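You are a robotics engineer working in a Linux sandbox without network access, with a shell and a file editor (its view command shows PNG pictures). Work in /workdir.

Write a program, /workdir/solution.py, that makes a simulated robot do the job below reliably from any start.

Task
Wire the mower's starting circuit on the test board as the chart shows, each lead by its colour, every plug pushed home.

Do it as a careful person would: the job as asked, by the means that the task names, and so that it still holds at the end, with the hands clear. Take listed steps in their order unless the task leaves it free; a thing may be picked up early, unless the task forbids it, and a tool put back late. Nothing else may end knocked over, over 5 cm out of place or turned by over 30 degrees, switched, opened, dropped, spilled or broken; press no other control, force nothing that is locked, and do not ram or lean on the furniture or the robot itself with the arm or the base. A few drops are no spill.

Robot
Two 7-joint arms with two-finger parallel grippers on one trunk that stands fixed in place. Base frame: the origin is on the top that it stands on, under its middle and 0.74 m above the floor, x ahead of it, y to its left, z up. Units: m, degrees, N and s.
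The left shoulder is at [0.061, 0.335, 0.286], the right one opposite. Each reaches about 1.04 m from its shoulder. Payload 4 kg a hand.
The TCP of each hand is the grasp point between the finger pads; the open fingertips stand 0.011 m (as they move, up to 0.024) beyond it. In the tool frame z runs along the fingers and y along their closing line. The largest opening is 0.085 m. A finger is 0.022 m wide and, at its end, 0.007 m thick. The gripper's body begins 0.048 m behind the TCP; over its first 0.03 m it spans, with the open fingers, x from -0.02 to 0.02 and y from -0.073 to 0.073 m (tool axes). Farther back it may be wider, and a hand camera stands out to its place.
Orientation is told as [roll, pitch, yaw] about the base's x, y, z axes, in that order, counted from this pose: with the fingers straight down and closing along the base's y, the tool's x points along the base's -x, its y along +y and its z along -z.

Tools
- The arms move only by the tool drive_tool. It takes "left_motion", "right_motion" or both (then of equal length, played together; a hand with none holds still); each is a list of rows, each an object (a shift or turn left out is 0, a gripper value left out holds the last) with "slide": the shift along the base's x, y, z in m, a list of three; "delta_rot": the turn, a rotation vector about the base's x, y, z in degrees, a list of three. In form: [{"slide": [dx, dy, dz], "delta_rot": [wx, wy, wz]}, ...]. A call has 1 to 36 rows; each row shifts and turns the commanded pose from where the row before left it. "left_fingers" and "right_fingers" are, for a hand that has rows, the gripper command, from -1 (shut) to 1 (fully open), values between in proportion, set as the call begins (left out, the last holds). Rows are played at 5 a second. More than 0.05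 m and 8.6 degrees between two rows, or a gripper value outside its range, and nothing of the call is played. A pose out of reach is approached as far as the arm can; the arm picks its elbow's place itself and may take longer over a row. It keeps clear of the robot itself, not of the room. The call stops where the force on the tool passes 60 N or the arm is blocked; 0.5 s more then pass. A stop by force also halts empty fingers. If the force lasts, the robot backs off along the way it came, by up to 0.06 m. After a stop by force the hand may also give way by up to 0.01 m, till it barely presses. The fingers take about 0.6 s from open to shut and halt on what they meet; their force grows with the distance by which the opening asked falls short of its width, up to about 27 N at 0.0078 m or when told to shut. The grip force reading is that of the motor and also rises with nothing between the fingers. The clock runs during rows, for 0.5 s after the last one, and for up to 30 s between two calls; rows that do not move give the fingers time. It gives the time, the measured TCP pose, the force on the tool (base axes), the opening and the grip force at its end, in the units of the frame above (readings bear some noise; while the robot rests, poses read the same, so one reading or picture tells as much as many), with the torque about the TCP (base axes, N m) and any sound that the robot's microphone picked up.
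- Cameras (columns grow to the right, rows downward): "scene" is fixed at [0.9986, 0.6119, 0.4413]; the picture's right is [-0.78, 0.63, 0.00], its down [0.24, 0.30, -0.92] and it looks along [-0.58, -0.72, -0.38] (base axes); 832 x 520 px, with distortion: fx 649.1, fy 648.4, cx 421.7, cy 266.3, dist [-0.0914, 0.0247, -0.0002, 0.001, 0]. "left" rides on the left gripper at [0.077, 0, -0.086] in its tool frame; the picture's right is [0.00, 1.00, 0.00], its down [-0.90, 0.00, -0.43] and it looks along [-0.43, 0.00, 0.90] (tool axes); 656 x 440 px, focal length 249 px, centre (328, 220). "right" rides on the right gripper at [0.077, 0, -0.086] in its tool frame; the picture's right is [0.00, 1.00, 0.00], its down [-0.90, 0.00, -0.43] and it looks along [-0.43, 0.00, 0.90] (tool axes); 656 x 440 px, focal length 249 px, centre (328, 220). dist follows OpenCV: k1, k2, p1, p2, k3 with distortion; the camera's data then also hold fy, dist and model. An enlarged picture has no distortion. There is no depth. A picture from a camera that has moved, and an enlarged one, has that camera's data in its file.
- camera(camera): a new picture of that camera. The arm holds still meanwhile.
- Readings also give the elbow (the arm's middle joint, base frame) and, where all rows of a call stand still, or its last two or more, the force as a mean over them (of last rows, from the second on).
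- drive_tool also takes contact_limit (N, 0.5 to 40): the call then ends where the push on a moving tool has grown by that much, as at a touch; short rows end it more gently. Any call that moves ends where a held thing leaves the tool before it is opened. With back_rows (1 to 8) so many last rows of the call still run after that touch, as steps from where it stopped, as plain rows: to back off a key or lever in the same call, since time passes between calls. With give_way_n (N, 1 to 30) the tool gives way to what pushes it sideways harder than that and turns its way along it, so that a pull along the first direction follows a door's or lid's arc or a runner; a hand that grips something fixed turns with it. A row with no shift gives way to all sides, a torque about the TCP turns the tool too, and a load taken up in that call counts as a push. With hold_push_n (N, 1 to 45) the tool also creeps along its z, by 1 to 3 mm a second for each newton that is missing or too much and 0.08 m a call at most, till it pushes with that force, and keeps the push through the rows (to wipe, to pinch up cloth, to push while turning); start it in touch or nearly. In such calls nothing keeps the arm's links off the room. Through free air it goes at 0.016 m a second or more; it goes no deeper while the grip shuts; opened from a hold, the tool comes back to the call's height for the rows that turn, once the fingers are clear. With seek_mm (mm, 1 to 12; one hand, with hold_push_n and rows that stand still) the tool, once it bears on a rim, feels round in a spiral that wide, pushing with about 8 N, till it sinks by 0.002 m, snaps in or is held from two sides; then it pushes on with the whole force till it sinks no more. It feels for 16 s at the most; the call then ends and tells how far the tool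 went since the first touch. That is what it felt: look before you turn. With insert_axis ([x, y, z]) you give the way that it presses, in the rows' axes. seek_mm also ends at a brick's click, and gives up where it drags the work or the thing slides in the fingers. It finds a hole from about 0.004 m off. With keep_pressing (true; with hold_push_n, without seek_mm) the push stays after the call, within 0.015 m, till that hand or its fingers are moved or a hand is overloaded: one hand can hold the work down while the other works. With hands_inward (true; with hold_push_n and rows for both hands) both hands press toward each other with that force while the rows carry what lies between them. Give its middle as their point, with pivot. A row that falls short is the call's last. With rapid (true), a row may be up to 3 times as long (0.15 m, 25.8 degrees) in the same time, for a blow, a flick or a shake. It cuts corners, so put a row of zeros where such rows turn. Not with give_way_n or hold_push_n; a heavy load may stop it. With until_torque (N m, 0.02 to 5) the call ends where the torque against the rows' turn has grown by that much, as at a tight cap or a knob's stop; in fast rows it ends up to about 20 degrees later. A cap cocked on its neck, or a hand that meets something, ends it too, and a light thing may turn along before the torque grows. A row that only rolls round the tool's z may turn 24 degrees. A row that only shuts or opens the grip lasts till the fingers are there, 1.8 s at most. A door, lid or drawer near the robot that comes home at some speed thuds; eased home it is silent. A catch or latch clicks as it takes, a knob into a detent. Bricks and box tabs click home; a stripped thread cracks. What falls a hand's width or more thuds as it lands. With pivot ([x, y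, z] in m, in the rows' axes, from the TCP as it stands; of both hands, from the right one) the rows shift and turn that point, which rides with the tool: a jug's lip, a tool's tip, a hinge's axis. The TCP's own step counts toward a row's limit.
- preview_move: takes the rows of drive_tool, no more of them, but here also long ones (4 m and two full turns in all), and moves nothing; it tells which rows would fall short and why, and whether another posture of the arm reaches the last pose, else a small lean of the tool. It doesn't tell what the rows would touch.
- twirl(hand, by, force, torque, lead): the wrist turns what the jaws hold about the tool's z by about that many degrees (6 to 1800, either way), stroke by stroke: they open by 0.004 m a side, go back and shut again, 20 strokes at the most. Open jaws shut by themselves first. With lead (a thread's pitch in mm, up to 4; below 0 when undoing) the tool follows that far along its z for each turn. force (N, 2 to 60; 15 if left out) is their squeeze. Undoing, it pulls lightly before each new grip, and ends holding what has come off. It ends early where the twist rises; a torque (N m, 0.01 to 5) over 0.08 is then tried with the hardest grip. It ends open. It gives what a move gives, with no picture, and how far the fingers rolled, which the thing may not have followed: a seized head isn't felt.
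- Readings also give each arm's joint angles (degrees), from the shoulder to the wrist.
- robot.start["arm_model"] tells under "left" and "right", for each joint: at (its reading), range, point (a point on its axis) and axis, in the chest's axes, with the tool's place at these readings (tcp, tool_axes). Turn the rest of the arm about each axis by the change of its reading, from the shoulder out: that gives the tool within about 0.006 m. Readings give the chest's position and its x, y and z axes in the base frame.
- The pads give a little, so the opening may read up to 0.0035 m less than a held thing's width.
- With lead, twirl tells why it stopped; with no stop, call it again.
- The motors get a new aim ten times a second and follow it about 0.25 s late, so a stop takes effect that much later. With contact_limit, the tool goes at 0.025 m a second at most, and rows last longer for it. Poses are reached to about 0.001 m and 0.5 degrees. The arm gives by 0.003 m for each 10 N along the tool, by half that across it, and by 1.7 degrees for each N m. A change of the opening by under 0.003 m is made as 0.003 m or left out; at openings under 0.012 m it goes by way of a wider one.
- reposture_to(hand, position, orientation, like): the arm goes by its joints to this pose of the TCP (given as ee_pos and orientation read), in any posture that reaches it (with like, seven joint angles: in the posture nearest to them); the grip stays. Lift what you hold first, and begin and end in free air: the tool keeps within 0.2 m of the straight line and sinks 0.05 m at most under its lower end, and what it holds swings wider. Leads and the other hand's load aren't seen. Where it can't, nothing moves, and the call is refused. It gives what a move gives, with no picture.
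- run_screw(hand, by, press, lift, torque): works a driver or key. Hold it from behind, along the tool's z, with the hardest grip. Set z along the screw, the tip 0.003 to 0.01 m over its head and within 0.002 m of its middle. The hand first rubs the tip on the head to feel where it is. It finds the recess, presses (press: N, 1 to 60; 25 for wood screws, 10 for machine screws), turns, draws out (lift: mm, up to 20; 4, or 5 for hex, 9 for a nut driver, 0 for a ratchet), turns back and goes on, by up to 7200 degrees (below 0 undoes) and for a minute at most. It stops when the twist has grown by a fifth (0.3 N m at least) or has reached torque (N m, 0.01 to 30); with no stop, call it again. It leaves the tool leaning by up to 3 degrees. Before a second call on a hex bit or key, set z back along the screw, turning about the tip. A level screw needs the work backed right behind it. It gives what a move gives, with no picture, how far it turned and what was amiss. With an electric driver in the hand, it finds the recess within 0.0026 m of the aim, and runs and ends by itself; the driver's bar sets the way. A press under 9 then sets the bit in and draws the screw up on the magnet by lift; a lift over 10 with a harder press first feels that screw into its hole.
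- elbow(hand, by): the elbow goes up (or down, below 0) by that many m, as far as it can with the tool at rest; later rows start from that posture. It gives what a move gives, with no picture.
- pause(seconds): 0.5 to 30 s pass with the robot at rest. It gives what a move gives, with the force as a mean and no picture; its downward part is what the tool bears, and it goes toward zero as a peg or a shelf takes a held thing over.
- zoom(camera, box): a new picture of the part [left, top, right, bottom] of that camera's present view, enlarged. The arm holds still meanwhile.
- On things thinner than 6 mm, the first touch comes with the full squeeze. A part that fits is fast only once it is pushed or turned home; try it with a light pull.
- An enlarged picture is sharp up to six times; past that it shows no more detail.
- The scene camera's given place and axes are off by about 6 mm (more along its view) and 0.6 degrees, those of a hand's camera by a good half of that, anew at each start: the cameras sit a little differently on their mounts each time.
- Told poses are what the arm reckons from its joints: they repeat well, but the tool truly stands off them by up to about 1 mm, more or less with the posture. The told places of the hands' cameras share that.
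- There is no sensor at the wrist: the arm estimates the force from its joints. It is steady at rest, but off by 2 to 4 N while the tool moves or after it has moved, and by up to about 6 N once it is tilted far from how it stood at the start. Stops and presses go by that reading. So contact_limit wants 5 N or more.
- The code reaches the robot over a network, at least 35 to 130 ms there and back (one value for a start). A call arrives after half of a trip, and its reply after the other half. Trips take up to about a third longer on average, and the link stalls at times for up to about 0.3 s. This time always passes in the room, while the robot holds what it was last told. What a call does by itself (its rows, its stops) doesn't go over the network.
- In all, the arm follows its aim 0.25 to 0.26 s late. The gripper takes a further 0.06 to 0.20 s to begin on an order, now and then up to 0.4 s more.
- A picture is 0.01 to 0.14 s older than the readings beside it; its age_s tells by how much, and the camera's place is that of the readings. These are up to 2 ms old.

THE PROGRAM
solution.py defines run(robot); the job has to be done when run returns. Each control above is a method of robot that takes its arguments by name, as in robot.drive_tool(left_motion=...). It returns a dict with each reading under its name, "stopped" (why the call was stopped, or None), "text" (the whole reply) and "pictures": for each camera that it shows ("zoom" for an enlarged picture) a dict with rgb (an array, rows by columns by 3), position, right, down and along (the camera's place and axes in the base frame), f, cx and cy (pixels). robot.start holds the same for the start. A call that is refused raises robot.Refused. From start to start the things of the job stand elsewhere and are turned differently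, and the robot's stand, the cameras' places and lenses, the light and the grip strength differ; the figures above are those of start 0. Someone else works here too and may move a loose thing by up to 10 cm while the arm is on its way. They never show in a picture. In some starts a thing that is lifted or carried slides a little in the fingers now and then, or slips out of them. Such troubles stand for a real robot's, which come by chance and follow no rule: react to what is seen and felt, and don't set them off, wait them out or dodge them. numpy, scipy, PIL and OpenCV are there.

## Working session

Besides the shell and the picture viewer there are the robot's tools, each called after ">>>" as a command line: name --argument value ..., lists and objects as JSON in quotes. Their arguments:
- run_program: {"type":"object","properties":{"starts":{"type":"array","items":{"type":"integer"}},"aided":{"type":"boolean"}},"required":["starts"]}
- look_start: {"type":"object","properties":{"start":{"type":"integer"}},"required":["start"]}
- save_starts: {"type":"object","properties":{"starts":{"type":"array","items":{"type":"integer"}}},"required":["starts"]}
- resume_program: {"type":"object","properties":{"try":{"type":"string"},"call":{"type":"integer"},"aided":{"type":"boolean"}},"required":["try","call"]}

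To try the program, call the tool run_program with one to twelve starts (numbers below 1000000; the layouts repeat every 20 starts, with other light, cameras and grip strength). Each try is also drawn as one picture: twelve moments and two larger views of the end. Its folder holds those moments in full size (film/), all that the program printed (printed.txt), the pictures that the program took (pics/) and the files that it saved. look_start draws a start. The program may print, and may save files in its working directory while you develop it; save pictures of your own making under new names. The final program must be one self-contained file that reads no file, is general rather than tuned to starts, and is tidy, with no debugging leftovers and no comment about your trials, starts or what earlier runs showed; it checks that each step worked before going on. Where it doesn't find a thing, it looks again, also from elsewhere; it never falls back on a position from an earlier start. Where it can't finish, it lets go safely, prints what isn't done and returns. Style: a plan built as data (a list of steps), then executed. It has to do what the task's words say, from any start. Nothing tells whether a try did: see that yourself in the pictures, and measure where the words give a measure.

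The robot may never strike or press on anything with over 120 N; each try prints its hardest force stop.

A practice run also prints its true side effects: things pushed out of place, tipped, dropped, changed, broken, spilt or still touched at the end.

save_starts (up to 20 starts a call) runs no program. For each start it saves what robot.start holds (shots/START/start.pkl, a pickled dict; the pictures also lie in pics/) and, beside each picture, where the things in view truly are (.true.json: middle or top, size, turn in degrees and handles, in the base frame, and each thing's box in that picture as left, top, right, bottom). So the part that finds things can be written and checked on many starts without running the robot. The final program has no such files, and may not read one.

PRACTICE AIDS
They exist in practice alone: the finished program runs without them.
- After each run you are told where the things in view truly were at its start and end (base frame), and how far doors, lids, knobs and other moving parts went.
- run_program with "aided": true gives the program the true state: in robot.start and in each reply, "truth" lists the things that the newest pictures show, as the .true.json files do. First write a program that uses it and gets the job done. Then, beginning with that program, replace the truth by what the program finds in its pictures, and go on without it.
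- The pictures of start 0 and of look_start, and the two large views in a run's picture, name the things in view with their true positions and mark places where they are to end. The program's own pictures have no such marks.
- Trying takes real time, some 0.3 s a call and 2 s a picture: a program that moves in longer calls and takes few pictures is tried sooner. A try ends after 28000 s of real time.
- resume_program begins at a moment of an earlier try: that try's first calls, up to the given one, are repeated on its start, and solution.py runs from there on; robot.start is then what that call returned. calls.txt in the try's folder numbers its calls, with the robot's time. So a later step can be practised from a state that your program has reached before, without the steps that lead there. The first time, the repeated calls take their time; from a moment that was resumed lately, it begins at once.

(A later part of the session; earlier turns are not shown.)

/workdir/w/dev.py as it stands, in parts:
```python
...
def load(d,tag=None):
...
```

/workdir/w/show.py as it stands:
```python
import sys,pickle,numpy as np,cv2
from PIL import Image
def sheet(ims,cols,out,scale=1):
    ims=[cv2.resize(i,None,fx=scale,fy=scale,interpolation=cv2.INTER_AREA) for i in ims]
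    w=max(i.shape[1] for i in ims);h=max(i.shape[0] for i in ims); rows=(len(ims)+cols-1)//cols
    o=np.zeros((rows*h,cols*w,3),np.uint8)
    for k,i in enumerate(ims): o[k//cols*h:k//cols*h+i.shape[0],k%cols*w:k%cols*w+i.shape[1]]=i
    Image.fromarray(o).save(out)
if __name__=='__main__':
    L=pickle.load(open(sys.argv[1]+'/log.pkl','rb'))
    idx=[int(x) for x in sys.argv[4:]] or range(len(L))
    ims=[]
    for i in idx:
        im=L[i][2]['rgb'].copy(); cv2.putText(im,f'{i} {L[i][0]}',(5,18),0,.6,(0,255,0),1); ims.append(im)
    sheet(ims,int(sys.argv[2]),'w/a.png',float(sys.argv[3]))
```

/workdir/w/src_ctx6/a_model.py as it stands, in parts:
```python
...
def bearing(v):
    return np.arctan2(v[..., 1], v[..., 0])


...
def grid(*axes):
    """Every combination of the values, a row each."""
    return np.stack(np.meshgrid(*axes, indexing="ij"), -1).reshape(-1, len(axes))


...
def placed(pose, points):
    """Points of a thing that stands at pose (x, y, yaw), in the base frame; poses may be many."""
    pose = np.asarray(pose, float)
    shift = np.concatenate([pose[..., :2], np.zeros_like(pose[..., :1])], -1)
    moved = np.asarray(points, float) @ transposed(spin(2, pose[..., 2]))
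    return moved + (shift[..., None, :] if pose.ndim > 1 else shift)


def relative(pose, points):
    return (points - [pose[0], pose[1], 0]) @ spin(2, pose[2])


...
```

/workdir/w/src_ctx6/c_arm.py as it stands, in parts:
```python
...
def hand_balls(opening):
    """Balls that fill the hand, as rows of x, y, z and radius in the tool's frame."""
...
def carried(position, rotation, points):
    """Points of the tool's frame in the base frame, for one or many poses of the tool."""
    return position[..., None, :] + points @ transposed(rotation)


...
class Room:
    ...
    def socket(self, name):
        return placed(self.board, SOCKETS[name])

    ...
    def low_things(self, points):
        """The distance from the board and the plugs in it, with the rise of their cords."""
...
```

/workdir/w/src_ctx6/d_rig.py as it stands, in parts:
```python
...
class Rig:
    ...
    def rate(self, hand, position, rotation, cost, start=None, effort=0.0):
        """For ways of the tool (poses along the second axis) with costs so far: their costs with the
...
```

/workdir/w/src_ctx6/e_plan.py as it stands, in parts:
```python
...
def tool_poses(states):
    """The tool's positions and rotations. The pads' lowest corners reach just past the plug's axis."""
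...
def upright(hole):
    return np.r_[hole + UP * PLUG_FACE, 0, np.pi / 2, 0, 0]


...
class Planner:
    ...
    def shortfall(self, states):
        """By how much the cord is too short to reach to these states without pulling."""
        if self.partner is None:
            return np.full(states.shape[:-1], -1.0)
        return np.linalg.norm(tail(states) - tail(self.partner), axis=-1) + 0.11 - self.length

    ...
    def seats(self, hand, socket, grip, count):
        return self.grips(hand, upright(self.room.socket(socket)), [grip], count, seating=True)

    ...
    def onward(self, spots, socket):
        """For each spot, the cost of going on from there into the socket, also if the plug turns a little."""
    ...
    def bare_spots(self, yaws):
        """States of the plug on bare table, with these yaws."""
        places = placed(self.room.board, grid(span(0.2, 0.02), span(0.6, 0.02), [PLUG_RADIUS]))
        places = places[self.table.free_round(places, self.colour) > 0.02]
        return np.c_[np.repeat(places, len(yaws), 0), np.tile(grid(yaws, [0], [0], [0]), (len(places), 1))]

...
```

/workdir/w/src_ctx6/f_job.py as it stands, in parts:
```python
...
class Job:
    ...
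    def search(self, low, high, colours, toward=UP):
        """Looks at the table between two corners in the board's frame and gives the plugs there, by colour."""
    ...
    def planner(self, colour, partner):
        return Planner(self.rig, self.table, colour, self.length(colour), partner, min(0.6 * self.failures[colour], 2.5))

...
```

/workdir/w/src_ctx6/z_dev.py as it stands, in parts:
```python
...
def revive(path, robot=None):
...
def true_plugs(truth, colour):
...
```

```bash
cd /workdir; cat solution.py; cat runs/018_start205/printed.txt | cut -c1-200
```

```text
import numpy as np
def run(robot):
    h='right' if abs(robot.start['right_opening']-0.0076)<0.001 else 'left'
    def go(rows,**k):
        r=robot.drive_tool(**{h+'_motion':rows},**k)
        print(np.round(np.array(r[h+'_ee_pos'])*1000,1).tolist(),r[h+'_orientation'],r[h+'_ft_force'],r[h+'_ft_torque'],r[h+'_opening'],r.get('heard') or '',(r['stopped'] or '')[:30]); return r
    r=go([{}]*3); F0=np.array(r[h+'_ft_force'])
    for i in range(14):
        F=np.array(r[h+'_ft_force'])-F0
        r=go([{'slide':[0,0,-0.001]}]*2+[{}]*3)
        if r.get('heard') or r[h+'_ft_force'][2]>36: break
    print('lateral')
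    for i in range(6):
        if r.get('heard'): break
        F=np.array(r[h+'_ft_force'])-F0
        r=go([{'slide':[0.00015*F[0],0.00015*F[1],0]}]*2+[{}]*3)
[164.9, -431.6, 123.8] [-0.5, 69.1, 59.5] [1.1, -1.0, -1.7] [-0.01, 0.35, -0.08] 0.0076  
[165.0, -431.7, 123.7] [-0.6, 69.3, 59.4] [1.2, 0.0, 1.2] [0.0, 0.37, -0.09] 0.0076  
[164.9, -432.0, 123.8] [-0.7, 69.4, 59.2] [1.9, 0.5, 2.8] [-0.11, 0.46, -0.17] 0.0076  
[164.8, -432.2, 123.8] [-1.0, 69.6, 59.0] [2.3, 0.5, 4.6] [-0.14, 0.44, -0.15] 0.0076  
[164.7, -433.0, 123.5] [-1.1, 69.8, 58.9] [1.9, 1.8, 7.4] [-0.02, 0.37, -0.11] 0.0076  
[164.8, -433.1, 123.4] [-1.1, 70.0, 58.8] [1.5, 1.9, 9.3] [-0.04, 0.4, -0.11] 0.0076  
[164.8, -433.4, 123.3] [-1.2, 70.1, 58.7] [1.3, 3.0, 11.6] [0.0, 0.42, -0.1] 0.0076  
[164.8, -433.7, 123.2] [-1.3, 70.2, 58.6] [1.0, 3.0, 12.7] [0.02, 0.42, -0.13] 0.0076  
[164.7, -434.1, 123.1] [-1.5, 70.3, 58.4] [1.2, 4.0, 14.5] [0.01, 0.47, -0.13] 0.0076  
[164.7, -434.1, 123.0] [-2.0, 70.5, 58.0] [1.6, 3.9, 16.4] [-0.02, 0.47, -0.13] 0.0076  
[164.7, -434.1, 123.0] [-2.1, 70.7, 57.7] [1.1, 3.5, 18.0] [-0.06, 0.5, -0.14] 0.0076  
[164.8, -434.2, 122.9] [-2.3, 70.9, 57.6] [0.9, 4.5, 20.1] [-0.07, 0.52, -0.17] 0.0076  
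[165.0, -434.2, 122.8] [-2.4, 71.0, 57.4] [0.7, 5.9, 22.4] [-0.08, 0.53, -0.16] 0.0076  
[165.1, -434.4, 122.7] [-2.6, 71.2, 57.2] [0.7, 7.3, 24.6] [-0.09, 0.56, -0.18] 0.0076  
[165.2, -434.7, 122.5] [-2.7, 71.4, 57.0] [0.7, 8.6, 27.0] [-0.09, 0.59, -0.22] 0.0076  
lateral
[165.1, -434.4, 122.4] [-3.5, 71.5, 56.4] [1.4, 3.3, 26.0] [-0.22, 0.53, -0.22] 0.0076  
[164.9, -433.8, 122.4] [-3.6, 71.6, 56.4] [0.6, 1.3, 25.9] [-0.12, 0.47, -0.07] 0.0076  
[164.9, -433.7, 122.3] [-3.7, 71.6, 56.3] [0.7, 0.0, 25.7] [-0.13, 0.45, -0.07] 0.0076  
[164.9, -433.7, 122.3] [-3.7, 71.6, 56.3] [0.7, 0.1, 25.7] [-0.12, 0.44, -0.07] 0.0076  
[164.9, -431.4, 117.2] [-3.0, 71.2, 57.1] [1.5, -0.1, 20.3] [-0.24, 0.43, -0.1] 0.0076 snap 
```

```bash
cd /workdir; for d in runs/017_* runs/016_*; do echo -n "${d:5} "; grep -E "push 15|shoulder" $d/notes.txt | awk '/push 15/{printf " B%.0f%s", $5, ($0~/snap/?"S":"")} /shoulder/{printf "/%s%s", $4, ($0~/snap/?"S":"")}' | cut -c1-220; grep -m1 -o "op 0.011[0-9] [0-9.]*" $d/moves.txt; done
```

```text
017_start201  B10 B10/34S B8/34S/40 B11 B12 B14S/34 B24/34 B14S/34 B13 B7 B9/34/40/34S
op 0.0115 27.6
017_start204  B13S/34 B14 B16S/34 B7 B13 B11/34S B14S/34 B9 B10/34S/40/34/40/34 B10 B6 B21 B6 B8 B9 B11
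op 0.0119 23.0
017_start205  B10/34/40/34/40 B11/34S B12/34S B15S/34 B11/34S B15S/34 B6 B11 B20S/34 B8 B9 B13S/34/40/34/40
op 0.0115 29.4
017_start206  B6 B6 B8 B11 B10 B6 B15S/34/40/34/40 B10/34S B7 B7 B5 B10 B11/34/40/34/40 B11/34/40/34/40 B14S/34/40/34/40 B9 B9 B7 B9 B9
op 0.0119 32.9
017_start207  B16S/34 B14S/34 B18S/34 B16S/34 B21/34/40 B10/34/40/34/40 B16S/34/40 B21 B7 B10/34 B6 B15 B7 B8 B6 B7 B7 B9 B6 B10
op 0.0116 28.6
017_start208  B15S/34/40/34/40 B9 B9/34S B15S/34/40/34/40 B15S/34/40/34/40/34/40/34/40 B19S/34/40/34/40 B14S/34/40/34/40 B15S/34/40 B13/34/40 B15S/34/40/34/40 B3 B5 B6 B7 B7 B8 B13/34 B16/34/40/34S B5 B15
op 0.0117 42.0
017_start209  B22 B5 B5 B4 B6 B6 B6 B6 B6 B7 B8 B8 B14/34/40S B14S/34/40/34/40 B14/34S B14S/34/40/34 B15S/34/40 B16S/34/40/34 B9/34S B5 B9 B14S/34/40/34/40 B5 B8 B8 B9
op 0.0115 45.2
017_start210  B9/34S B13S/34 B10/34S B10/34S B14S/34/40 B7 B8 B17 B7 B9 B9 B3 B18S/34 B9/34S
op 0.0115 24.8
017_start212  B9/34S B15S/34/40 B15S/34/40/34/40 B12S/34/40 B10/34S B13 B9/34S B9/34S/40/34/40 B10 B22
op 0.0116 41.1
017_start214  B26 B10 B14S/34 B9 B11/34S B8/34S B12/34/40S B9/34S B18 B12 B5 B16 B22/34 B12/34S B12/34S
op 0.0116 21.7
017_start215  B10 B17S/34/40/34/40 B9/34S B13/34/40 B20S/34/40/34/40 B15 B12/34S B15/34S B12/34S B7 B15 B11
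op 0.0117 36.8
017_start217  B15S/34/40 B9/34S B11S/34/40 B8/34S B14S/34/40 B12S/34/40 B11/34S
op 0.0119 34.2
016_start102 016_start103 016_start104 016_start105 016_start106 016_start107 016_start108 016_start109 016_start111 016_start112 016_start113 016_start115 
```

```bash
cd /workdir; awk '/SEATED solenoid OUT/{f=1} f{print}' runs/017_start217/notes.txt | grep -vE "prior|kept|slid|settle|gap|FALSE|lying|close" | head -30 | cut -c1-200; grep -n calibrated -A0 runs/017_start217/notes.txt | tail -1 | cut -c1-80; ls runs/017_start217 | head -80 | tr '\n' ' '
```

```text
[353 t633] SEATED solenoid OUT [0. 0. 0.]
[358 t638]    found blue TRUE 0.8 0.83 0.68 [-0.024, 0.279, 0.006] 39 1.5
[358 t638]    option motor + True 0 inf None
[358 t638]    option motor + False 0 6.2 left
[358 t638] move left 6.2 [0.189, -0.17, 0.006, 39.0, -1.0, 0.0, 180.0] [0.072, -0.189, 0.006, 171.0, 0.0, 0.0, 180.0]
[384 t683]    found blue TRUE 0.78 0.89 0.64 [-0.098, 0.318, 0.006] 94 0.9
[384 t683]    option motor + True 0 inf None
[384 t683]    option motor + False 0 5.5 left
[384 t683] move left 5.5 [0.115, -0.131, 0.006, 94.0, -2.0, 0.0, 180.0] [0.072, -0.189, 0.006, 171.0, 0.0, 0.0, 180.0]
[410 t723]    found blue TRUE 0.75 0.9 0.65 [-0.097, 0.314, 0.006] 92 0.6
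[410 t723]    option motor + True 0 inf None
[410 t723]    option motor + False 0 5.5 left
[410 t723] move left 5.5 [0.115, -0.136, 0.006, 92.0, -1.0, 0.0, 180.0] [0.072, -0.189, 0.006, 171.0, 0.0, 0.0, 180.0]
[436 t763]    found blue TRUE 0.78 0.89 0.65 [-0.104, 0.315, 0.006] 94 1.3
[436 t763]    option motor + True 0 inf None
[436 t763]    option motor + False 0 5.5 left
[436 t763] move left 5.5 [0.108, -0.134, 0.006, 94.0, -1.0, 0.0, 180.0] [0.072, -0.189, 0.006, 171.0, 0.0, 0.0, 180.0]
[462 t803]    found blue TRUE 0.76 0.88 0.65 [-0.106, 0.314, 0.006] 96 0.6
[462 t803]    option motor + True 0 inf None
[462 t803]    option motor + False 0 5.5 left
[462 t803] move left 5.5 [0.107, -0.135, 0.006, 96.0, -1.0, 0.0, 180.0] [0.072, -0.189, 0.006, 171.0, 0.0, 0.0, 180.0]
[488 t843]    found blue TRUE 0.79 0.86 0.64 [-0.106, 0.313, 0.006] 96 1.1
[488 t843]    option motor + True 0 inf None
[488 t843]    option motor + False 0 5.4 left
[488 t843] move left 5.4 [0.106, -0.136, 0.006, 96.0, 0.0, 0.0, 180.0] [0.072, -0.189, 0.006, 171.0, 0.0, 0.0, 180.0]
[514 t883]    found blue TRUE 0.77 0.85 0.64 [-0.109, 0.312, 0.006] 99 1.3
[514 t883]    option motor + True 0 inf None
[514 t883]    option motor + False 0 5.4 left
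[514 t883] move left 5.4 [0.103, -0.137, 0.006, 99.0, -0.0, 0.0, 180.0] [0.072, -0.189, 0.006, 171.0, 0.0, 0.0, 180.0]
[540 t923]    found blue TRUE 0.77 0.85 0.65 [-0.105, 0.314, 0.006] 96 0.5
26:[59 t127] calibrated [ 0.2126 -0.4492  0.0003] {'left': array([ 0.0021, -0.00
calls.txt film film.png log.pkl moves.txt notes.txt pics printed.txt solution.py state_0.pkl state_130.pkl state_169.pkl state_2.pkl state_210.pkl state_25.pkl state_267.pkl state_304.pkl state_353.pkl state_380.pkl state_406.pkl state_432.pkl state_45.pkl state_458.pkl state_484.pkl state_510.pkl state_536.pkl state_562.pkl state_589.pkl state_59.pkl state_615.pkl state_641.pkl state_715.pkl state_754.pkl state_781.pkl state_783.pkl state_8.pkl state_85.pkl 
```

View /workdir/runs/017_start217/film.png

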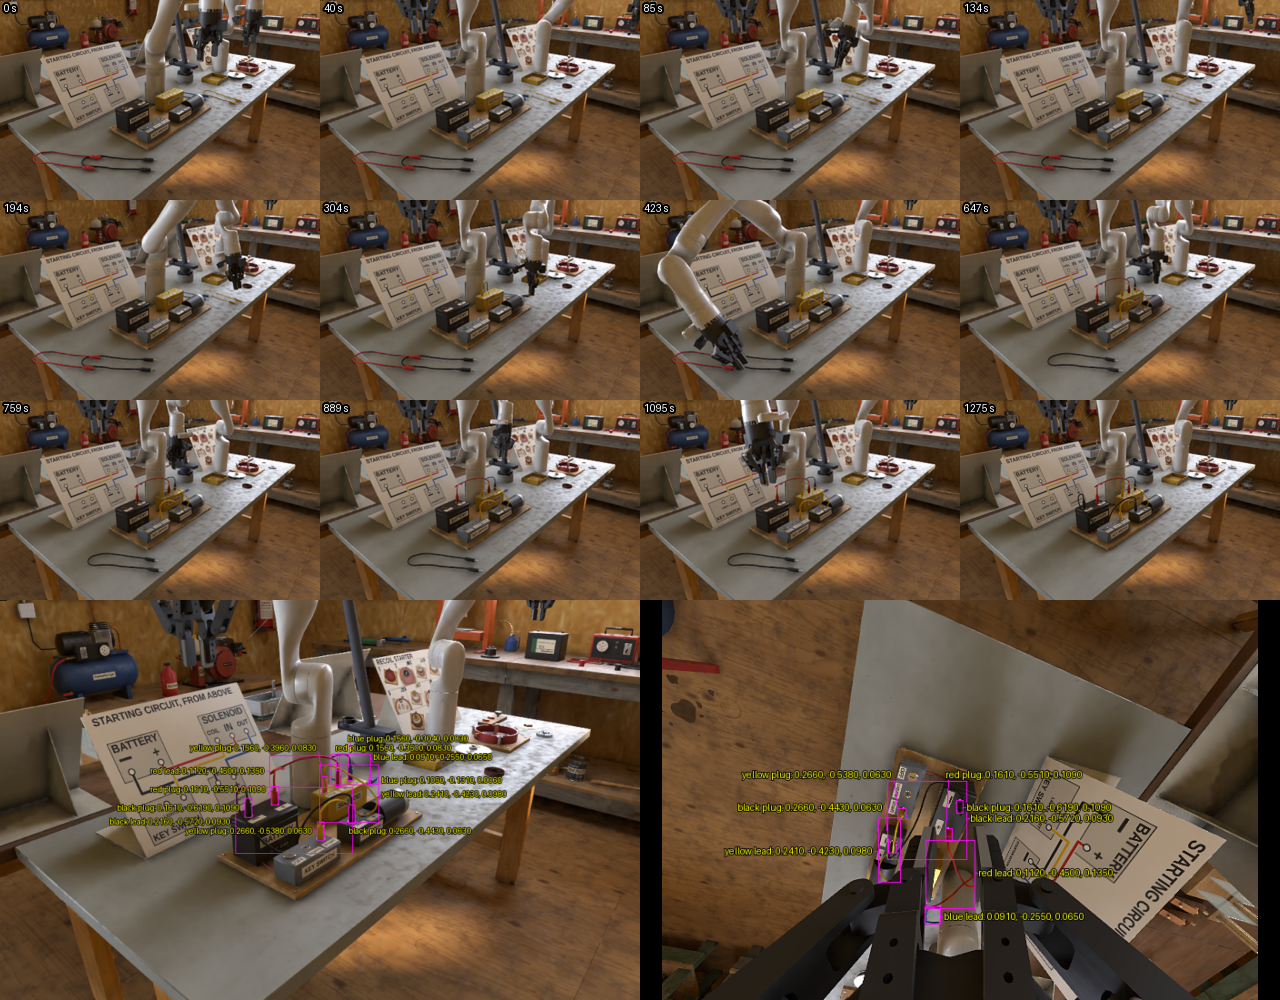

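```bash
cd /workdir/w; cat > t41.py <<'E'
from dev import *
import matplotlib; matplotlib.use('Agg'); import matplotlib.pyplot as plt
fig,ax=plt.subplots(2,3,figsize=(15,10))
for k,(run,st) in enumerate([('217',353),('205',445),('215',933)]):
    _,job=revive(f'/workdir/runs/017_start{run}/state_{st}.pkl'); room=job.room
    for j,(anchor,sock) in enumerate([('solenoid OUT','motor +'),('motor +','solenoid OUT')]):
        room.plugged-={'solenoid OUT','motor +'}; room.plugged.add(anchor)
        pl=job.planner('blue',upright(room.socket(anchor)))
        spots=pl.bare_spots(np.radians([-45,-22,0,22,45])); spots[:,3]+=bearing(spots[:,:3]-pl.partner[:3])
        sf=pl.shortfall(spots); spots=spots[sf<0.02]; sf=sf[sf<0.02]
        pl.anchored=False; pl.partner0=pl.partner
        c=pl.onward(spots,sock); ok=c<8
        P=relative(room.board,spots[:,:3]); a=ax[j,k]
        q=a.quiver(P[ok,0],P[ok,1],np.cos(spots[ok,3]),np.sin(spots[ok,3]),c[ok],cmap='jet',clim=(0,8),scale=35)
        a.plot(P[~ok,0],P[~ok,1],'k.',ms=1); a.plot(P[sf>0,0],P[sf>0,1],'mx',ms=2)
        for lo,hi,_ in BOARD_BOXES: a.add_patch(plt.Rectangle(lo[:2],hi[0]-lo[0],hi[1]-lo[1],fill=False))
        a.plot(*relative(room.board,job.rig.arms['right'].shoulder)[:2],'ro'); a.set_aspect(1); a.set_title(f'{run} {anchor}->{sock}'); a.set_xlim(-.25,.3); a.set_ylim(-.25,.45)
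plt.colorbar(q); plt.tight_layout(); plt.savefig('a.png',dpi=70)
E
python3 t41.py
```

```text
Traceback (most recent call last):
  File "/workdir/w/t41.py", line 2, in <module>
    import matplotlib; matplotlib.use('Agg'); import matplotlib.pyplot as plt
    ^^^^^^^^^^^^^^^^^
ModuleNotFoundError: No module named 'matplotlib'
```

```bash
cd /workdir/w; cat > plot.py <<'E'
import cv2,numpy as np
class Map:
    def __init__(s,boxes,title,x=(-.25,.3),y=(-.3,.5),k=800):
        s.x,s.y,s.k=x,y,k; s.im=np.full((int((x[1]-x[0])*k),int((y[1]-y[0])*k),3),255,np.uint8)
        for lo,hi,_ in boxes: cv2.rectangle(s.im,s.p(lo),s.p(hi),(120,120,120),1)
        cv2.putText(s.im,title,(5,15),0,.5,(0,0,0),1)
    def p(s,q): return int((q[1]-s.y[0])*s.k),int((q[0]-s.x[0])*s.k)
    def dot(s,q,col=(0,0,0),r=1): cv2.circle(s.im,s.p(q),r,col,-1)
    def arrow(s,q,yaw,c,L=.012):
        col=cv2.applyColorMap(np.uint8([[np.clip(c,0,1)*255]]),cv2.COLORMAP_JET)[0,0][::-1].tolist() if np.isscalar(c) else c
        cv2.arrowedLine(s.im,s.p(q),s.p((q[0]+L*np.cos(yaw),q[1]+L*np.sin(yaw))),col,1,cv2.LINE_AA,tipLength=.2)
E
cat > t41.py <<'E'
from dev import *
from plot import Map
ims=[]
for j,(anchor,sock) in enumerate([('solenoid OUT','motor +'),('motor +','solenoid OUT')]):
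    for k,(run,st) in enumerate([('217',353),('205',445),('215',933)]):
        _,job=revive(f'/workdir/runs/017_start{run}/state_{st}.pkl'); room=job.room
        room.plugged-={'solenoid OUT','motor +'}; room.plugged.add(anchor)
        pl=job.planner('blue',upright(room.socket(anchor)))
        spots=pl.bare_spots(np.radians([-45,-22,0,22,45])); spots[:,3]+=bearing(spots[:,:3]-pl.partner[:3])
        sf=pl.shortfall(spots); spots=spots[sf<0.02]; sf=sf[sf<0.02]
        pl.anchored=False
        c=pl.onward(spots,sock); P=relative(room.board,spots[:,:3]); m=Map(BOARD_BOXES,f'{run} {anchor}->{sock}',y=(-.25,.45))
        for p,s,cc,f in zip(P,spots,c,sf):
            m.dot(p,(255,0,255) if f>0 else (0,0,0),2)
            if cc<8: m.arrow(p,s[3],cc/8)
        m.dot(relative(room.board,job.rig.arms['right'].shoulder),(255,0,0),40); ims.append(m.im)
sheet(ims,3,'a.png',1)
E
python3 t41.py
```

```text
(no output)
```

View /workdir/w/a.png

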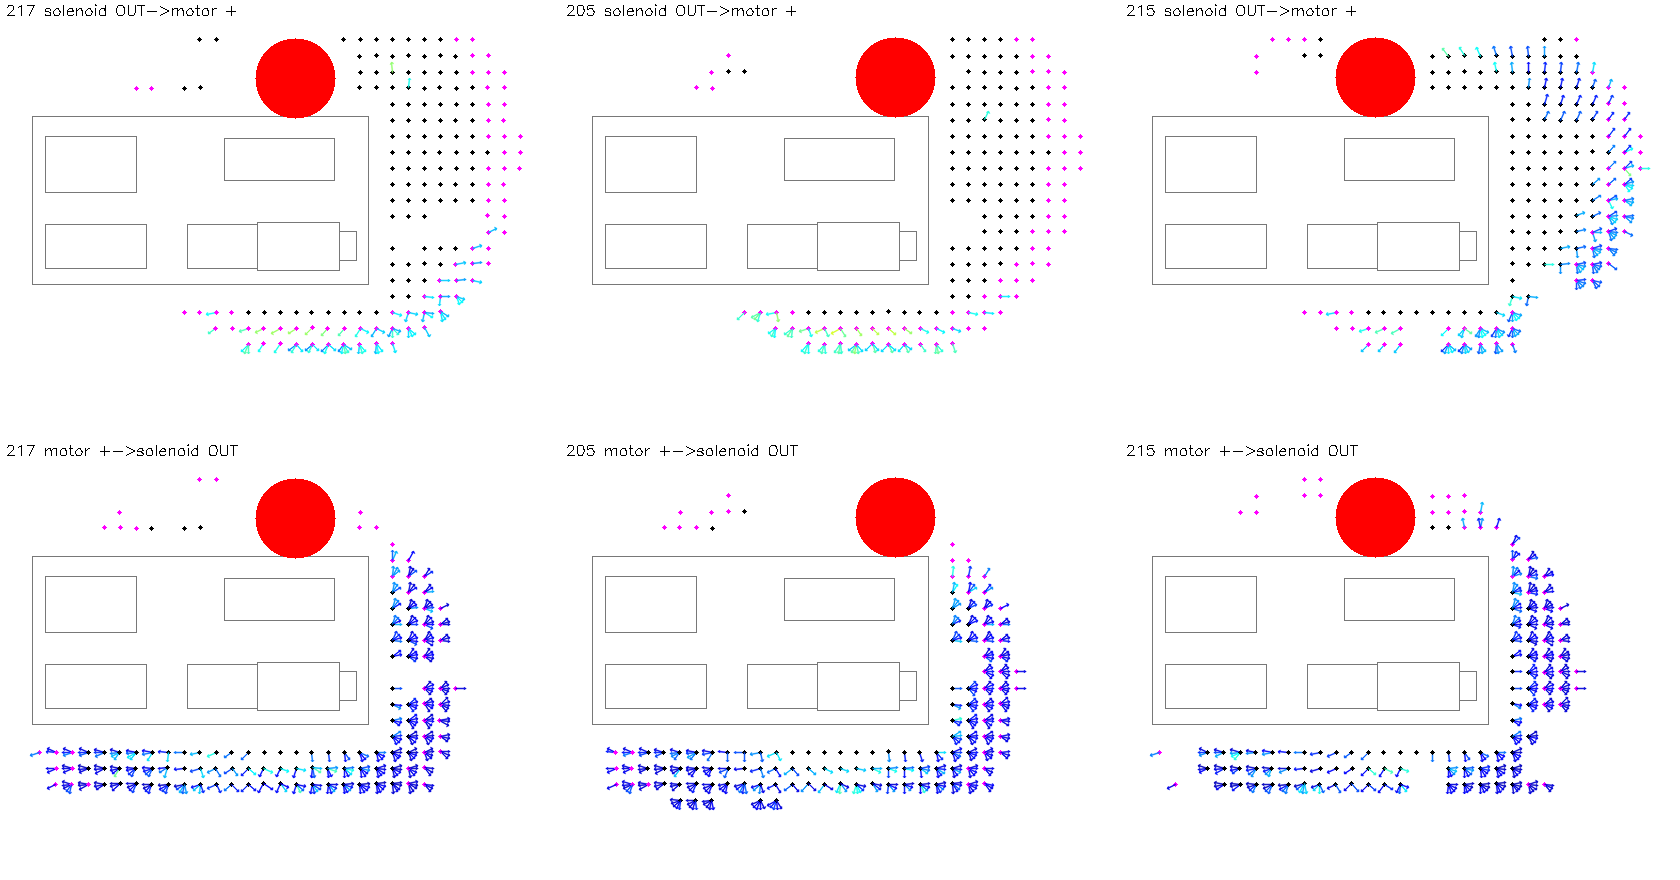

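```bash
cd /workdir/w; cat > t42.py <<'E'
from dev import *
# where is the mate after the first plug is seated?
import re
for d in sorted(glob.glob('/workdir/runs/017*')):
    N=open(d+'/notes.txt').read().splitlines(); seats=[(int(m.group(1)),m.group(2)) for m in (re.search(r'\[(\d+) .*SEATED (.*) \[',l) for l in N) if m]
    L={}
    with open(d+'/log.pkl','rb') as f:
        while True:
            try: e=pickle.load(f)
            except EOFError: break
            L[e['call']]=(e['truth'],e['board'])
    COL={'solenoid COIL':'yellow','switch START':'yellow','battery +':'red','solenoid IN':'red','solenoid OUT':'blue','motor +':'blue','battery -':'black','motor -':'black'}
    out=[]
    for c,name in seats:
        for k in sorted(L):
            if k>=c:
                T=true_plugs(L[k][0],COL[name]); b=L[k][1]
                if len(T)==2:
                    P=[(np.round(relative(b,t[0]),3).tolist(),round(t[2].get('tilt',0)),round(t[2]['yaw']-90)) for t in T if np.linalg.norm(t[0]-placed(b,SOCKETS[name]))>0.02]
                    if P and P[0][1]>2: out.append(f"{name}@{k}: {P[0]}")
                    break
    print(d[-3:],np.round(b,2)); [print('    ',o) for o in out]
E
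python3 t42.py
```

```text
201 [ 0.41 -0.1  -0.  ]
     battery +@610: ([0.038, -0.304, 0.007], 83, -255)
     solenoid OUT@961: ([-0.048, 0.231, 0.008], 77, -262)
     battery -@1135: ([-0.015, -0.306, 0.006], 90, -48)
204 [ 0.41 -0.1   0.  ]
     solenoid COIL@117: ([-0.005, 0.273, 0.007], 86, 57)
     switch START@263: ([0.15, -0.184, 0.006], 90, -91)
     battery +@402: ([0.102, -0.323, 0.008], 81, -220)
205 [ 0.21 -0.5   0.  ]
     switch START@220: ([0.167, 0.086, 0.006], 90, -213)
     battery +@335: ([0.018, -0.278, 0.006], 90, -227)
     solenoid OUT@445: ([0.014, 0.285, 0.008], 82, 37)
     battery -@900: ([-0.067, -0.089, 0.104], 90, -76)
206 [ 0.21 -0.5  -0.  ]
     solenoid IN@773: ([0.119, 0.169, 0.015], 55, -95)
207 [ 0.21 -0.5  -0.  ]
     solenoid COIL@110: ([0.001, 0.311, 0.006], 88, -133)
     battery +@218: ([0.063, -0.342, 0.008], 80, -240)
     solenoid OUT@565: ([0.053, 0.215, 0.006], 90, 0)
208 [ 0.21 -0.5   0.  ]
     switch START@256: ([-0.002, -0.123, 0.021], 73, 84)
     solenoid OUT@1139: ([-0.055, 0.227, 0.008], 77, -134)
209 [ 0.21 -0.5   0.01]
     solenoid COIL@369: ([-0.047, 0.111, 0.078], 90, -5)
     battery +@633: ([0.065, -0.292, 0.006], 90, -204)
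210 [ 0.21 -0.5  -0.  ]
     solenoid COIL@134: ([0.026, 0.307, 0.006], 90, -123)
     battery +@246: ([0.03, -0.275, 0.006], 90, -223)
     solenoid OUT@339: ([0.036, 0.267, 0.006], 90, 19)
     battery -@1001: ([0.022, -0.134, 0.035], 25, -21)
     battery -@1134: ([0.057, -0.267, 0.009], 71, -154)
212 [0.41 0.   0.01]
     solenoid COIL@251: ([-0.022, 0.277, 0.006], 90, 23)
     solenoid IN@503: ([-0.157, 0.348, 0.006], 90, -9)
     motor +@699: ([0.063, 0.022, 0.061], 71, -198)
214 [ 0.21 -0.5   0.01]
     battery +@610: ([0.053, -0.322, 0.006], 89, -226)
     solenoid IN@765: ([0.165, 0.113, 0.006], 90, 80)
     solenoid OUT@864: ([-0.059, 0.286, 0.007], 85, 75)
     battery -@1682: ([-0.012, -0.345, 0.006], 90, -156)
215 [ 0.21 -0.4  -0.  ]
     solenoid COIL@364: ([-0.157, 0.261, 0.006], 90, -176)
     battery +@742: ([-0.045, -0.029, 0.018], 90, -133)
     battery +@851: ([-0.114, -0.058, 0.006], 90, -102)
     solenoid OUT@933: ([-0.007, 0.238, 0.009], 71, 55)
217 [ 0.21 -0.45  0.  ]
     solenoid COIL@130: ([0.057, 0.264, 0.006], 90, 37)
     battery +@267: ([0.007, -0.319, 0.009], 78, -242)
     solenoid OUT@353: ([-0.021, 0.282, 0.007], 87, 45)
     battery -@715: ([0.129, -0.274, 0.006], 90, -4)
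```

```bash
cd /workdir; for s in 205 207 210 214 215 217; do echo "== $s"; awk '/== wire the blue/{f=1} f{print} f&&/\] move/{exit}' runs/017_start$s/notes.txt | grep -vE "FALSE" | cut -d']' -f2- | cut -c1-150; done
```

```text
== 205
 == wire the blue lead
    found blue TRUE 0.88 0.89 0.69 [0.006, 0.288, 0.006] -3 0.6
    found blue TRUE 0.86 0.89 0.69 [0.008, 0.25, 0.006] 4 1.6
    option solenoid OUT True 5 3.2 left
 move left 3.2 [0.221, -0.249, 0.006, -10.0, -2.0, 15.0, 180.0] [0.156, -0.354, 0.087, 45.0, 90.0, 15.0, 180.0]
== 207
 == wire the blue lead
    found blue TRUE 0.82 0.84 0.66 [0.006, 0.238, 0.006] 6 1.3
    found blue TRUE 0.8 0.83 0.67 [0.001, 0.286, 0.006] 6 0.7
    option solenoid OUT True 5 inf None
    option motor + True 8.3 inf None
    option motor + True 9.8 inf None
    option solenoid OUT True 13.3 2.4 left
    option solenoid OUT False 5 2.2 left
 move left 2.2 [0.219, -0.261, 0.006, 6.0, -3.0, 0.0, 0.0] [0.373, -0.079, 0.006, 40.0, 0.0, 0.0, 0.0]
== 210
 == wire the blue lead
    found blue TRUE 0.81 0.85 0.64 [0.064, 0.235, 0.006] -1 3.9
    found blue TRUE 0.81 0.82 0.65 [0.065, 0.282, 0.006] 0 3.4
    option solenoid OUT True 5 3.4 left
    option motor + True 6.6 inf None
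 move left 3.4 [0.277, -0.264, 0.006, -15.0, -0.0, 41.0, 0.0] [0.156, -0.354, 0.087, 15.0, 90.0, 41.0, 0.0]
== 214
 == wire the blue lead
    found blue TRUE 0.8 0.86 0.64 [-0.029, 0.336, 0.006] 65 2.6
    found blue TRUE 0.76 0.85 0.66 [0.045, 0.259, 0.006] 42 3.4
    option solenoid OUT True 5.1 3.7 left
    option motor + True 6.1 inf None
    option solenoid OUT True 7.1 2.9 left
 move left 3.7 [0.256, -0.24, 0.006, 35.0, -3.0, 15.0, 180.0] [0.155, -0.355, 0.087, 45.0, 90.0, 15.0, 180.0]
== 215
 == wire the blue lead
    found blue TRUE 0.81 0.85 0.67 [0.104, 0.294, 0.006] 34 1
    found blue TRUE 0.8 0.84 0.67 [0.134, 0.256, 0.006] 36 0.6
    option solenoid OUT True 5.9 2.2 left
 move left 2.2 [0.347, -0.143, 0.006, 29.0, 2.0, 23.0, 180.0] [0.156, -0.254, 0.087, 30.0, 90.0, 23.0, 180.0]
== 217
 == wire the blue lead
    found blue TRUE 0.84 0.84 0.69 [0.013, 0.312, 0.006] 22 0.6
    found blue TRUE 0.81 0.85 0.68 [0.021, 0.252, 0.006] 19 1.2
    option solenoid OUT True 5 2.2 left
 move left 2.2 [0.233, -0.197, 0.006, 12.0, -2.0, 15.0, 180.0] [0.156, -0.304, 0.087, 45.0, 90.0, 15.0, 180.0]
```

```bash
cd /workdir/w; cat > t41.py <<'E'
from dev import *
from plot import Map
ims=[]
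for j,G in enumerate([[(0,180)],[(8,180)]]):
    UPRIGHT_GRIPS=np.radians(G)
    for k,(run,st) in enumerate([('217',353),('205',445),('215',933)]):
        anchor,sock='solenoid OUT','motor +'
        _,job=revive(f'/workdir/runs/017_start{run}/state_{st}.pkl'); room=job.room
        room.plugged-={'solenoid OUT','motor +'}; room.plugged.add(anchor)
        pl=job.planner('blue',upright(room.socket(anchor)))
        spots=pl.bare_spots(np.radians([-45,-22,0,22,45])); spots[:,3]+=bearing(spots[:,:3]-pl.partner[:3])
        sf=pl.shortfall(spots); spots=spots[sf<0.02]; sf=sf[sf<0.02]
        pl.anchored=False
        for h in HANDS:
            s=pl.seats(h,sock,UPRIGHT_GRIPS[0],8); print(run,G,h,np.round(s[0][:,3]/DEG),s[2].round(1))
        c=pl.onward(spots,sock); P=relative(room.board,spots[:,:3]); m=Map(BOARD_BOXES,f'{run} {anchor}->{sock}',y=(-.25,.45))
        for p,s,cc,f in zip(P,spots,c,sf):
            m.dot(p,(255,0,255) if f>0 else (0,0,0),2)
            if cc<8: m.arrow(p,s[3],cc/8)
        m.dot(relative(room.board,job.rig.arms['right'].shoulder),(255,0,0),40); ims.append(m.im)
print(job.rig.arms['right'].limits/DEG, job.rig.arms['right'].upper,job.rig.arms['right'].fore,job.rig.arms['right'].wrist)
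sheet(ims,3,'a.png',1)
E
python3 t41.py
```

```text
217 [(0, 180)] left [] []
217 [(0, 180)] right [] []
205 [(0, 180)] left [] []
205 [(0, 180)] right [] []
215 [(0, 180)] left [] []
215 [(0, 180)] right [] []
217 [(8, 180)] left [] []
217 [(8, 180)] right [] []
205 [(8, 180)] left [] []
205 [(8, 180)] right [] []
215 [(8, 180)] left [] []
215 [(8, 180)] right [] []
[[-175. -126. -175.   12. -175. -117. -175.]
 [ 175.  126.  175.  145.  175.  117.  175.]] 0.420778645426718 0.31440407671509707 0.3095005041550867
```

View /workdir/w/a.png

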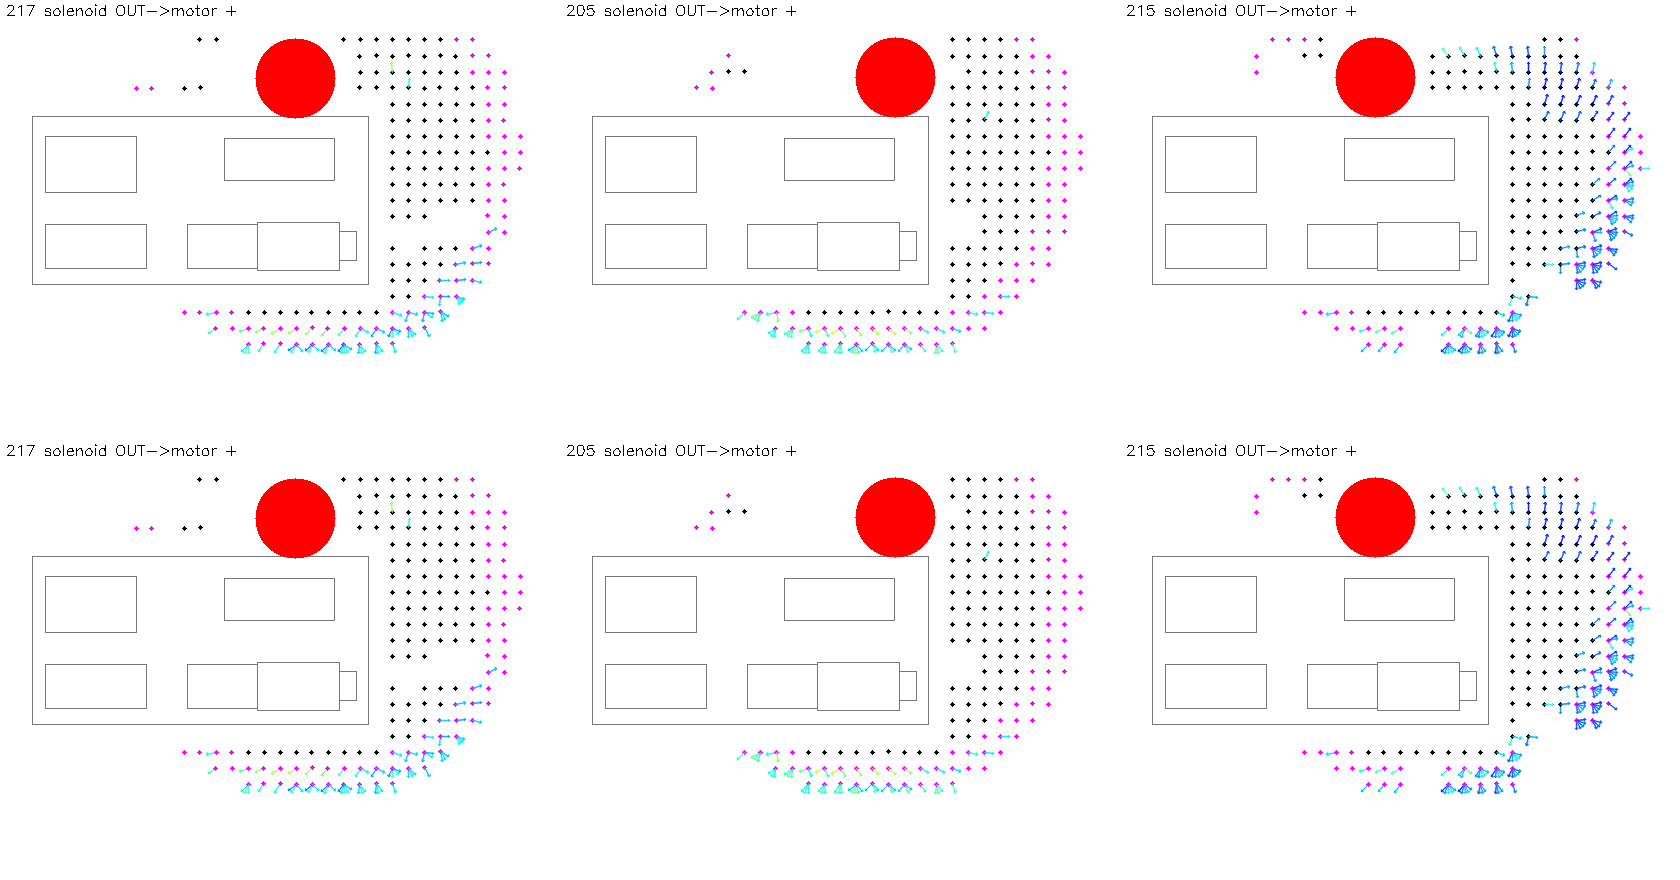

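```bash
cd /workdir/w; cat > t43.py <<'E'
from dev import *
_,job=revive(f'/workdir/runs/017_start205/state_445.pkl'); room=job.room; rig=job.rig
hole=room.socket('motor +'); Y=np.arange(-90,181,15)
print('hand from', Y)
for lean,roll in [(15,180),(19,180),(23,180),(30,180),(37,180),(41,0),(48,0)]:
  for back in (0,0.005,0.009):
    S=np.array([np.r_[hole+UP*(PLUG_FACE+back),y*DEG,np.pi/2,lean*DEG,roll*DEG] for y in Y]); p,R=tool_poses(S)
    b=hand_balls(OPEN); c=carried(p,R,b[:,:3]); low=(room.low_things(c)-b[:,3]); low=np.where(room.low_things(c)<0.05,low,1)
    cost,_=rig.rate('left',p[:,None],R[:,None],np.zeros(len(p)))
    print(lean,roll,back,' '.join(f"{1000*l.min():4.0f}" + (f"/{k:3.1f}" if np.isfinite(k) else '    ') for l,k in list(zip(low,cost))[7:]))
print(bearing(-R[:,:,2])/DEG)
E
python3 t43.py
```

```text
hand from [-90 -75 -60 -45 -30 -15   0  15  30  45  60  75  90 105 120 135 150 165 180]
15 180 0  -10      -12      -12      -12/0.7  -22/0.4  -22/0.3  -13/0.3  -12/0.3  -39/0.4  -34/0.7  -30      -26    
15 180 0.005   -7       -7       -7       -7/0.6  -22/0.3  -18/0.2  -13/0.2  -10/0.2  -39/0.3  -29/0.6  -29      -26    
15 180 0.009   -3       -3       -3       -3/0.4  -22/0.2  -18/0.1  -13/0.1  -10/0.1  -39/0.2  -26/0.6  -28      -25    
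19 180 0  -10      -11      -11/0.7  -11/0.2  -21/0.0  -17/0.0  -13/0.0  -11/0.0  -39/0.1  -26/0.7  -26      -25    
19 180 0.005   -6       -6       -6/0.6   -6/0.1  -21/0.0  -17/0.0  -13/0.0   -8/0.0  -39/0.1  -26/0.8  -26      -21    
19 180 0.009   -2       -2       -2/0.5   -2/0.1  -19/0.0  -17/0.0  -13/0.0   -6/0.0  -39/0.1  -26/0.8  -26      -21    
23 180 0   -9      -10      -10/0.2  -10/0.0  -19/0.0  -16/0.0  -12/0.0  -10/0.0  -37/0.1  -28      -26      -24    
23 180 0.005   -4       -5       -5/0.1   -5/0.0  -14/0.0  -13/0.0  -10/0.0   -6/0.0  -37/0.1  -28      -26      -24    
23 180 0.009   -1       -1       -1/0.1   -1/0.0  -10/0.0   -9/0.0   -7/0.0   -6/0.0  -35/0.1  -27      -26      -23    
30 180 0   -8       -8       -8/0.0   -8/0.0   -8/0.0   -8/0.0   -8/0.0   -8/0.0  -27/0.3  -28      -26      -26    
30 180 0.005   -3       -3       -3/0.0   -3/0.0   -3/0.0   -3/0.0   -3/0.0   -6/0.0  -24/0.2  -24      -25      -23    
30 180 0.009   -2       -2       -1/0.0    0/0.0    1/0.0    1/0.0    1/0.0   -6/0.0  -21/0.2  -21      -22      -20    
37 180 0   -6       -7       -7/0.0   -7/0.0   -7/0.0   -6/0.0   -7/0.0   -7/0.0  -14/0.3  -18      -17      -20    
37 180 0.005   -2       -3       -2/0.0   -2/0.0   -2/0.0   -1/0.0   -2/0.0   -3/0.0  -14/0.3  -14      -14      -15    
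37 180 0.009   -2       -3       -2/0.0   -1/0.0    2/0.0    3/0.0    2/0.0   -1/0.0  -14/0.3  -12      -10      -14    
41 0 0   -6       -6       -6/0.0   -6/0.0   -6/0.0   -6/0.0   -6/0.0   -6/0.0  -16/0.3  -11      -10      -14    
41 0 0.005   -2       -3       -3/0.0   -2/0.0   -1/0.0   -1/0.0   -1/0.0   -2/0.0  -16/0.3   -7       -6       -9    
41 0 0.009   -2       -3       -3/0.0   -2/0.0    1/0.0    3/0.0    1/0.0   -2/0.0  -16/0.3   -5       -3       -5    
48 0 0   -5       -5       -5/0.1   -5/0.0   -5/0.0   -4/0.0   -5/0.0   -5/0.0  -17/0.4   -8       -6       -6    
48 0 0.005   -2       -4       -4/0.1   -3/0.0   -0/0.0    0/0.0   -0/0.0   -3/0.0  -17/0.3   -6       -4       -5    
48 0 0.009   -2       -4       -4/0.1   -3/0.0   -0/0.0    3/0.0   -0/0.0   -3/0.0  -17/0.3   -4       -2       -3    
[-90. -75. -60. -45. -30. -15.  -0.  15.  30.  45.  60.  75.  90. 105. 120. 135. 150. 165. 180.]
```

```bash
cd /workdir/w; cat > t44.py <<'E'
from dev import *
hole=np.array(SOCKETS['motor +']); Y=np.arange(0,151,15)
def cyl(p):
    r=np.hypot(p[...,0]-0.058,p[...,2]-0.044)-0.03; a=np.maximum(0.072-p[...,1],p[...,1]-0.174)
    return np.hypot(np.maximum(r,0),np.maximum(a,0))+np.minimum(np.maximum(r,a),0)
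print('hand from   ', Y)
for lean,roll in [(15,180),(23,180),(30,180),(37,180),(41,0),(48,0)]:
  for back in (0,0.006,0.010):
    S=np.array([np.r_[hole+UP*(PLUG_FACE+back),y*DEG,np.pi/2,lean*DEG,roll*DEG] for y in Y]); p,R=tool_poses(S)
    out=[]
    for gap in (0.006,0.011):
        P=grid([-0.011,0.011],[-gap-0.007,-gap,gap,gap+0.007],np.arange(-0.03,0.0245,0.002))
        out.append(' '.join(f"{1000*x:3.0f}" for x in cyl(carried(p,R,P)).min(1)))
    print(lean,f"{roll:3}",f"{back:5}",'  |  '.join(out))
E
python3 t44.py; python3 dev.py ../runs/017_start214 3 0.7 1120 1121 1122 1140 1141 1142 1150 1151 1152 1153 1154 1155 1156 1157 1158 1159 1160
```

```text
hand from    [  0  15  30  45  60  75  90 105 120 135 150]
15 180     0   7  -0  -5  -8  -9  -8  -8  -9  -8  -6  -2  |    2  -4  -8 -10  -9  -7  -8  -9 -10  -8  -5
15 180 0.006   7   1  -2  -4  -4  -3  -4  -4  -4  -3  -0  |    2  -2  -5  -5  -4  -2  -3  -4  -5  -5  -4
15 180  0.01   7   3  -0  -1  -0  -0  -0  -1  -1  -1   1  |    2  -1  -2  -1  -1   1   0  -1  -2  -2  -2
23 180     0   7   0  -4  -6  -7  -6  -6  -7  -7  -5  -2  |    2  -3  -6  -8  -7  -6  -6  -7  -8  -7  -5
23 180 0.006   7   2  -1  -3  -2  -2  -2  -3  -3  -2  -0  |    2  -2  -4  -4  -3  -1  -2  -2  -4  -4  -3
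23 180  0.01   7   3   1  -0   1   1   1   0  -0   0   2  |    2  -1  -2  -1   0   2   2   0  -1  -2  -1
30 180     0   7   1  -3  -6  -6  -5  -5  -6  -5  -4  -1  |    2  -3  -6  -7  -6  -4  -4  -5  -7  -7  -5
30 180 0.006   7   2  -1  -2  -2  -1  -1  -2  -2  -2   1  |    2  -2  -4  -3  -2  -0  -0  -2  -3  -4  -3
30 180  0.01   7   3   1   0   1   2   2   1   0   1   2  |    2  -1  -2  -1   1   3   3   1  -1  -2  -1
37 180     0   7   1  -2  -5  -5  -4  -4  -5  -5  -4  -1  |    2  -3  -6  -6  -5  -3  -3  -5  -6  -6  -4
37 180 0.006   7   3  -1  -2  -2  -0  -0  -1  -2  -2   1  |    2  -2  -4  -3  -2   0   0  -2  -3  -4  -3
37 180  0.01   7   3   1   0   1   2   3   1   0   1   2  |    2  -1  -2  -1   1   3   3   1  -1  -2  -1
41   0     0   7   2  -3  -4  -5  -4  -3  -4  -5  -3  -1  |    2  -3  -5  -7  -5  -4  -3  -5  -6  -6  -5
41   0 0.006   7   3  -0  -2  -1  -0   0  -1  -2  -1   0  |    2  -2  -3  -4  -2  -0   0  -1  -3  -4  -3
41   0  0.01   7   4   1  -0   1   2   2   1   0   0   2  |    2  -1  -2  -1   0   3   3   1  -1  -2  -2
48   0     0   7   2  -2  -4  -4  -3  -3  -4  -4  -3  -1  |    2  -3  -5  -6  -5  -3  -2  -5  -6  -6  -5
48   0 0.006   7   3  -1  -2  -2  -0   0  -1  -2  -1   0  |    2  -2  -4  -3  -2  -0   1  -2  -3  -4  -3
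48   0  0.01   7   3   0   0   0   2   3   1   0   0   1  |    2  -1  -3  -2   0   2   3   1  -1  -3  -2
```

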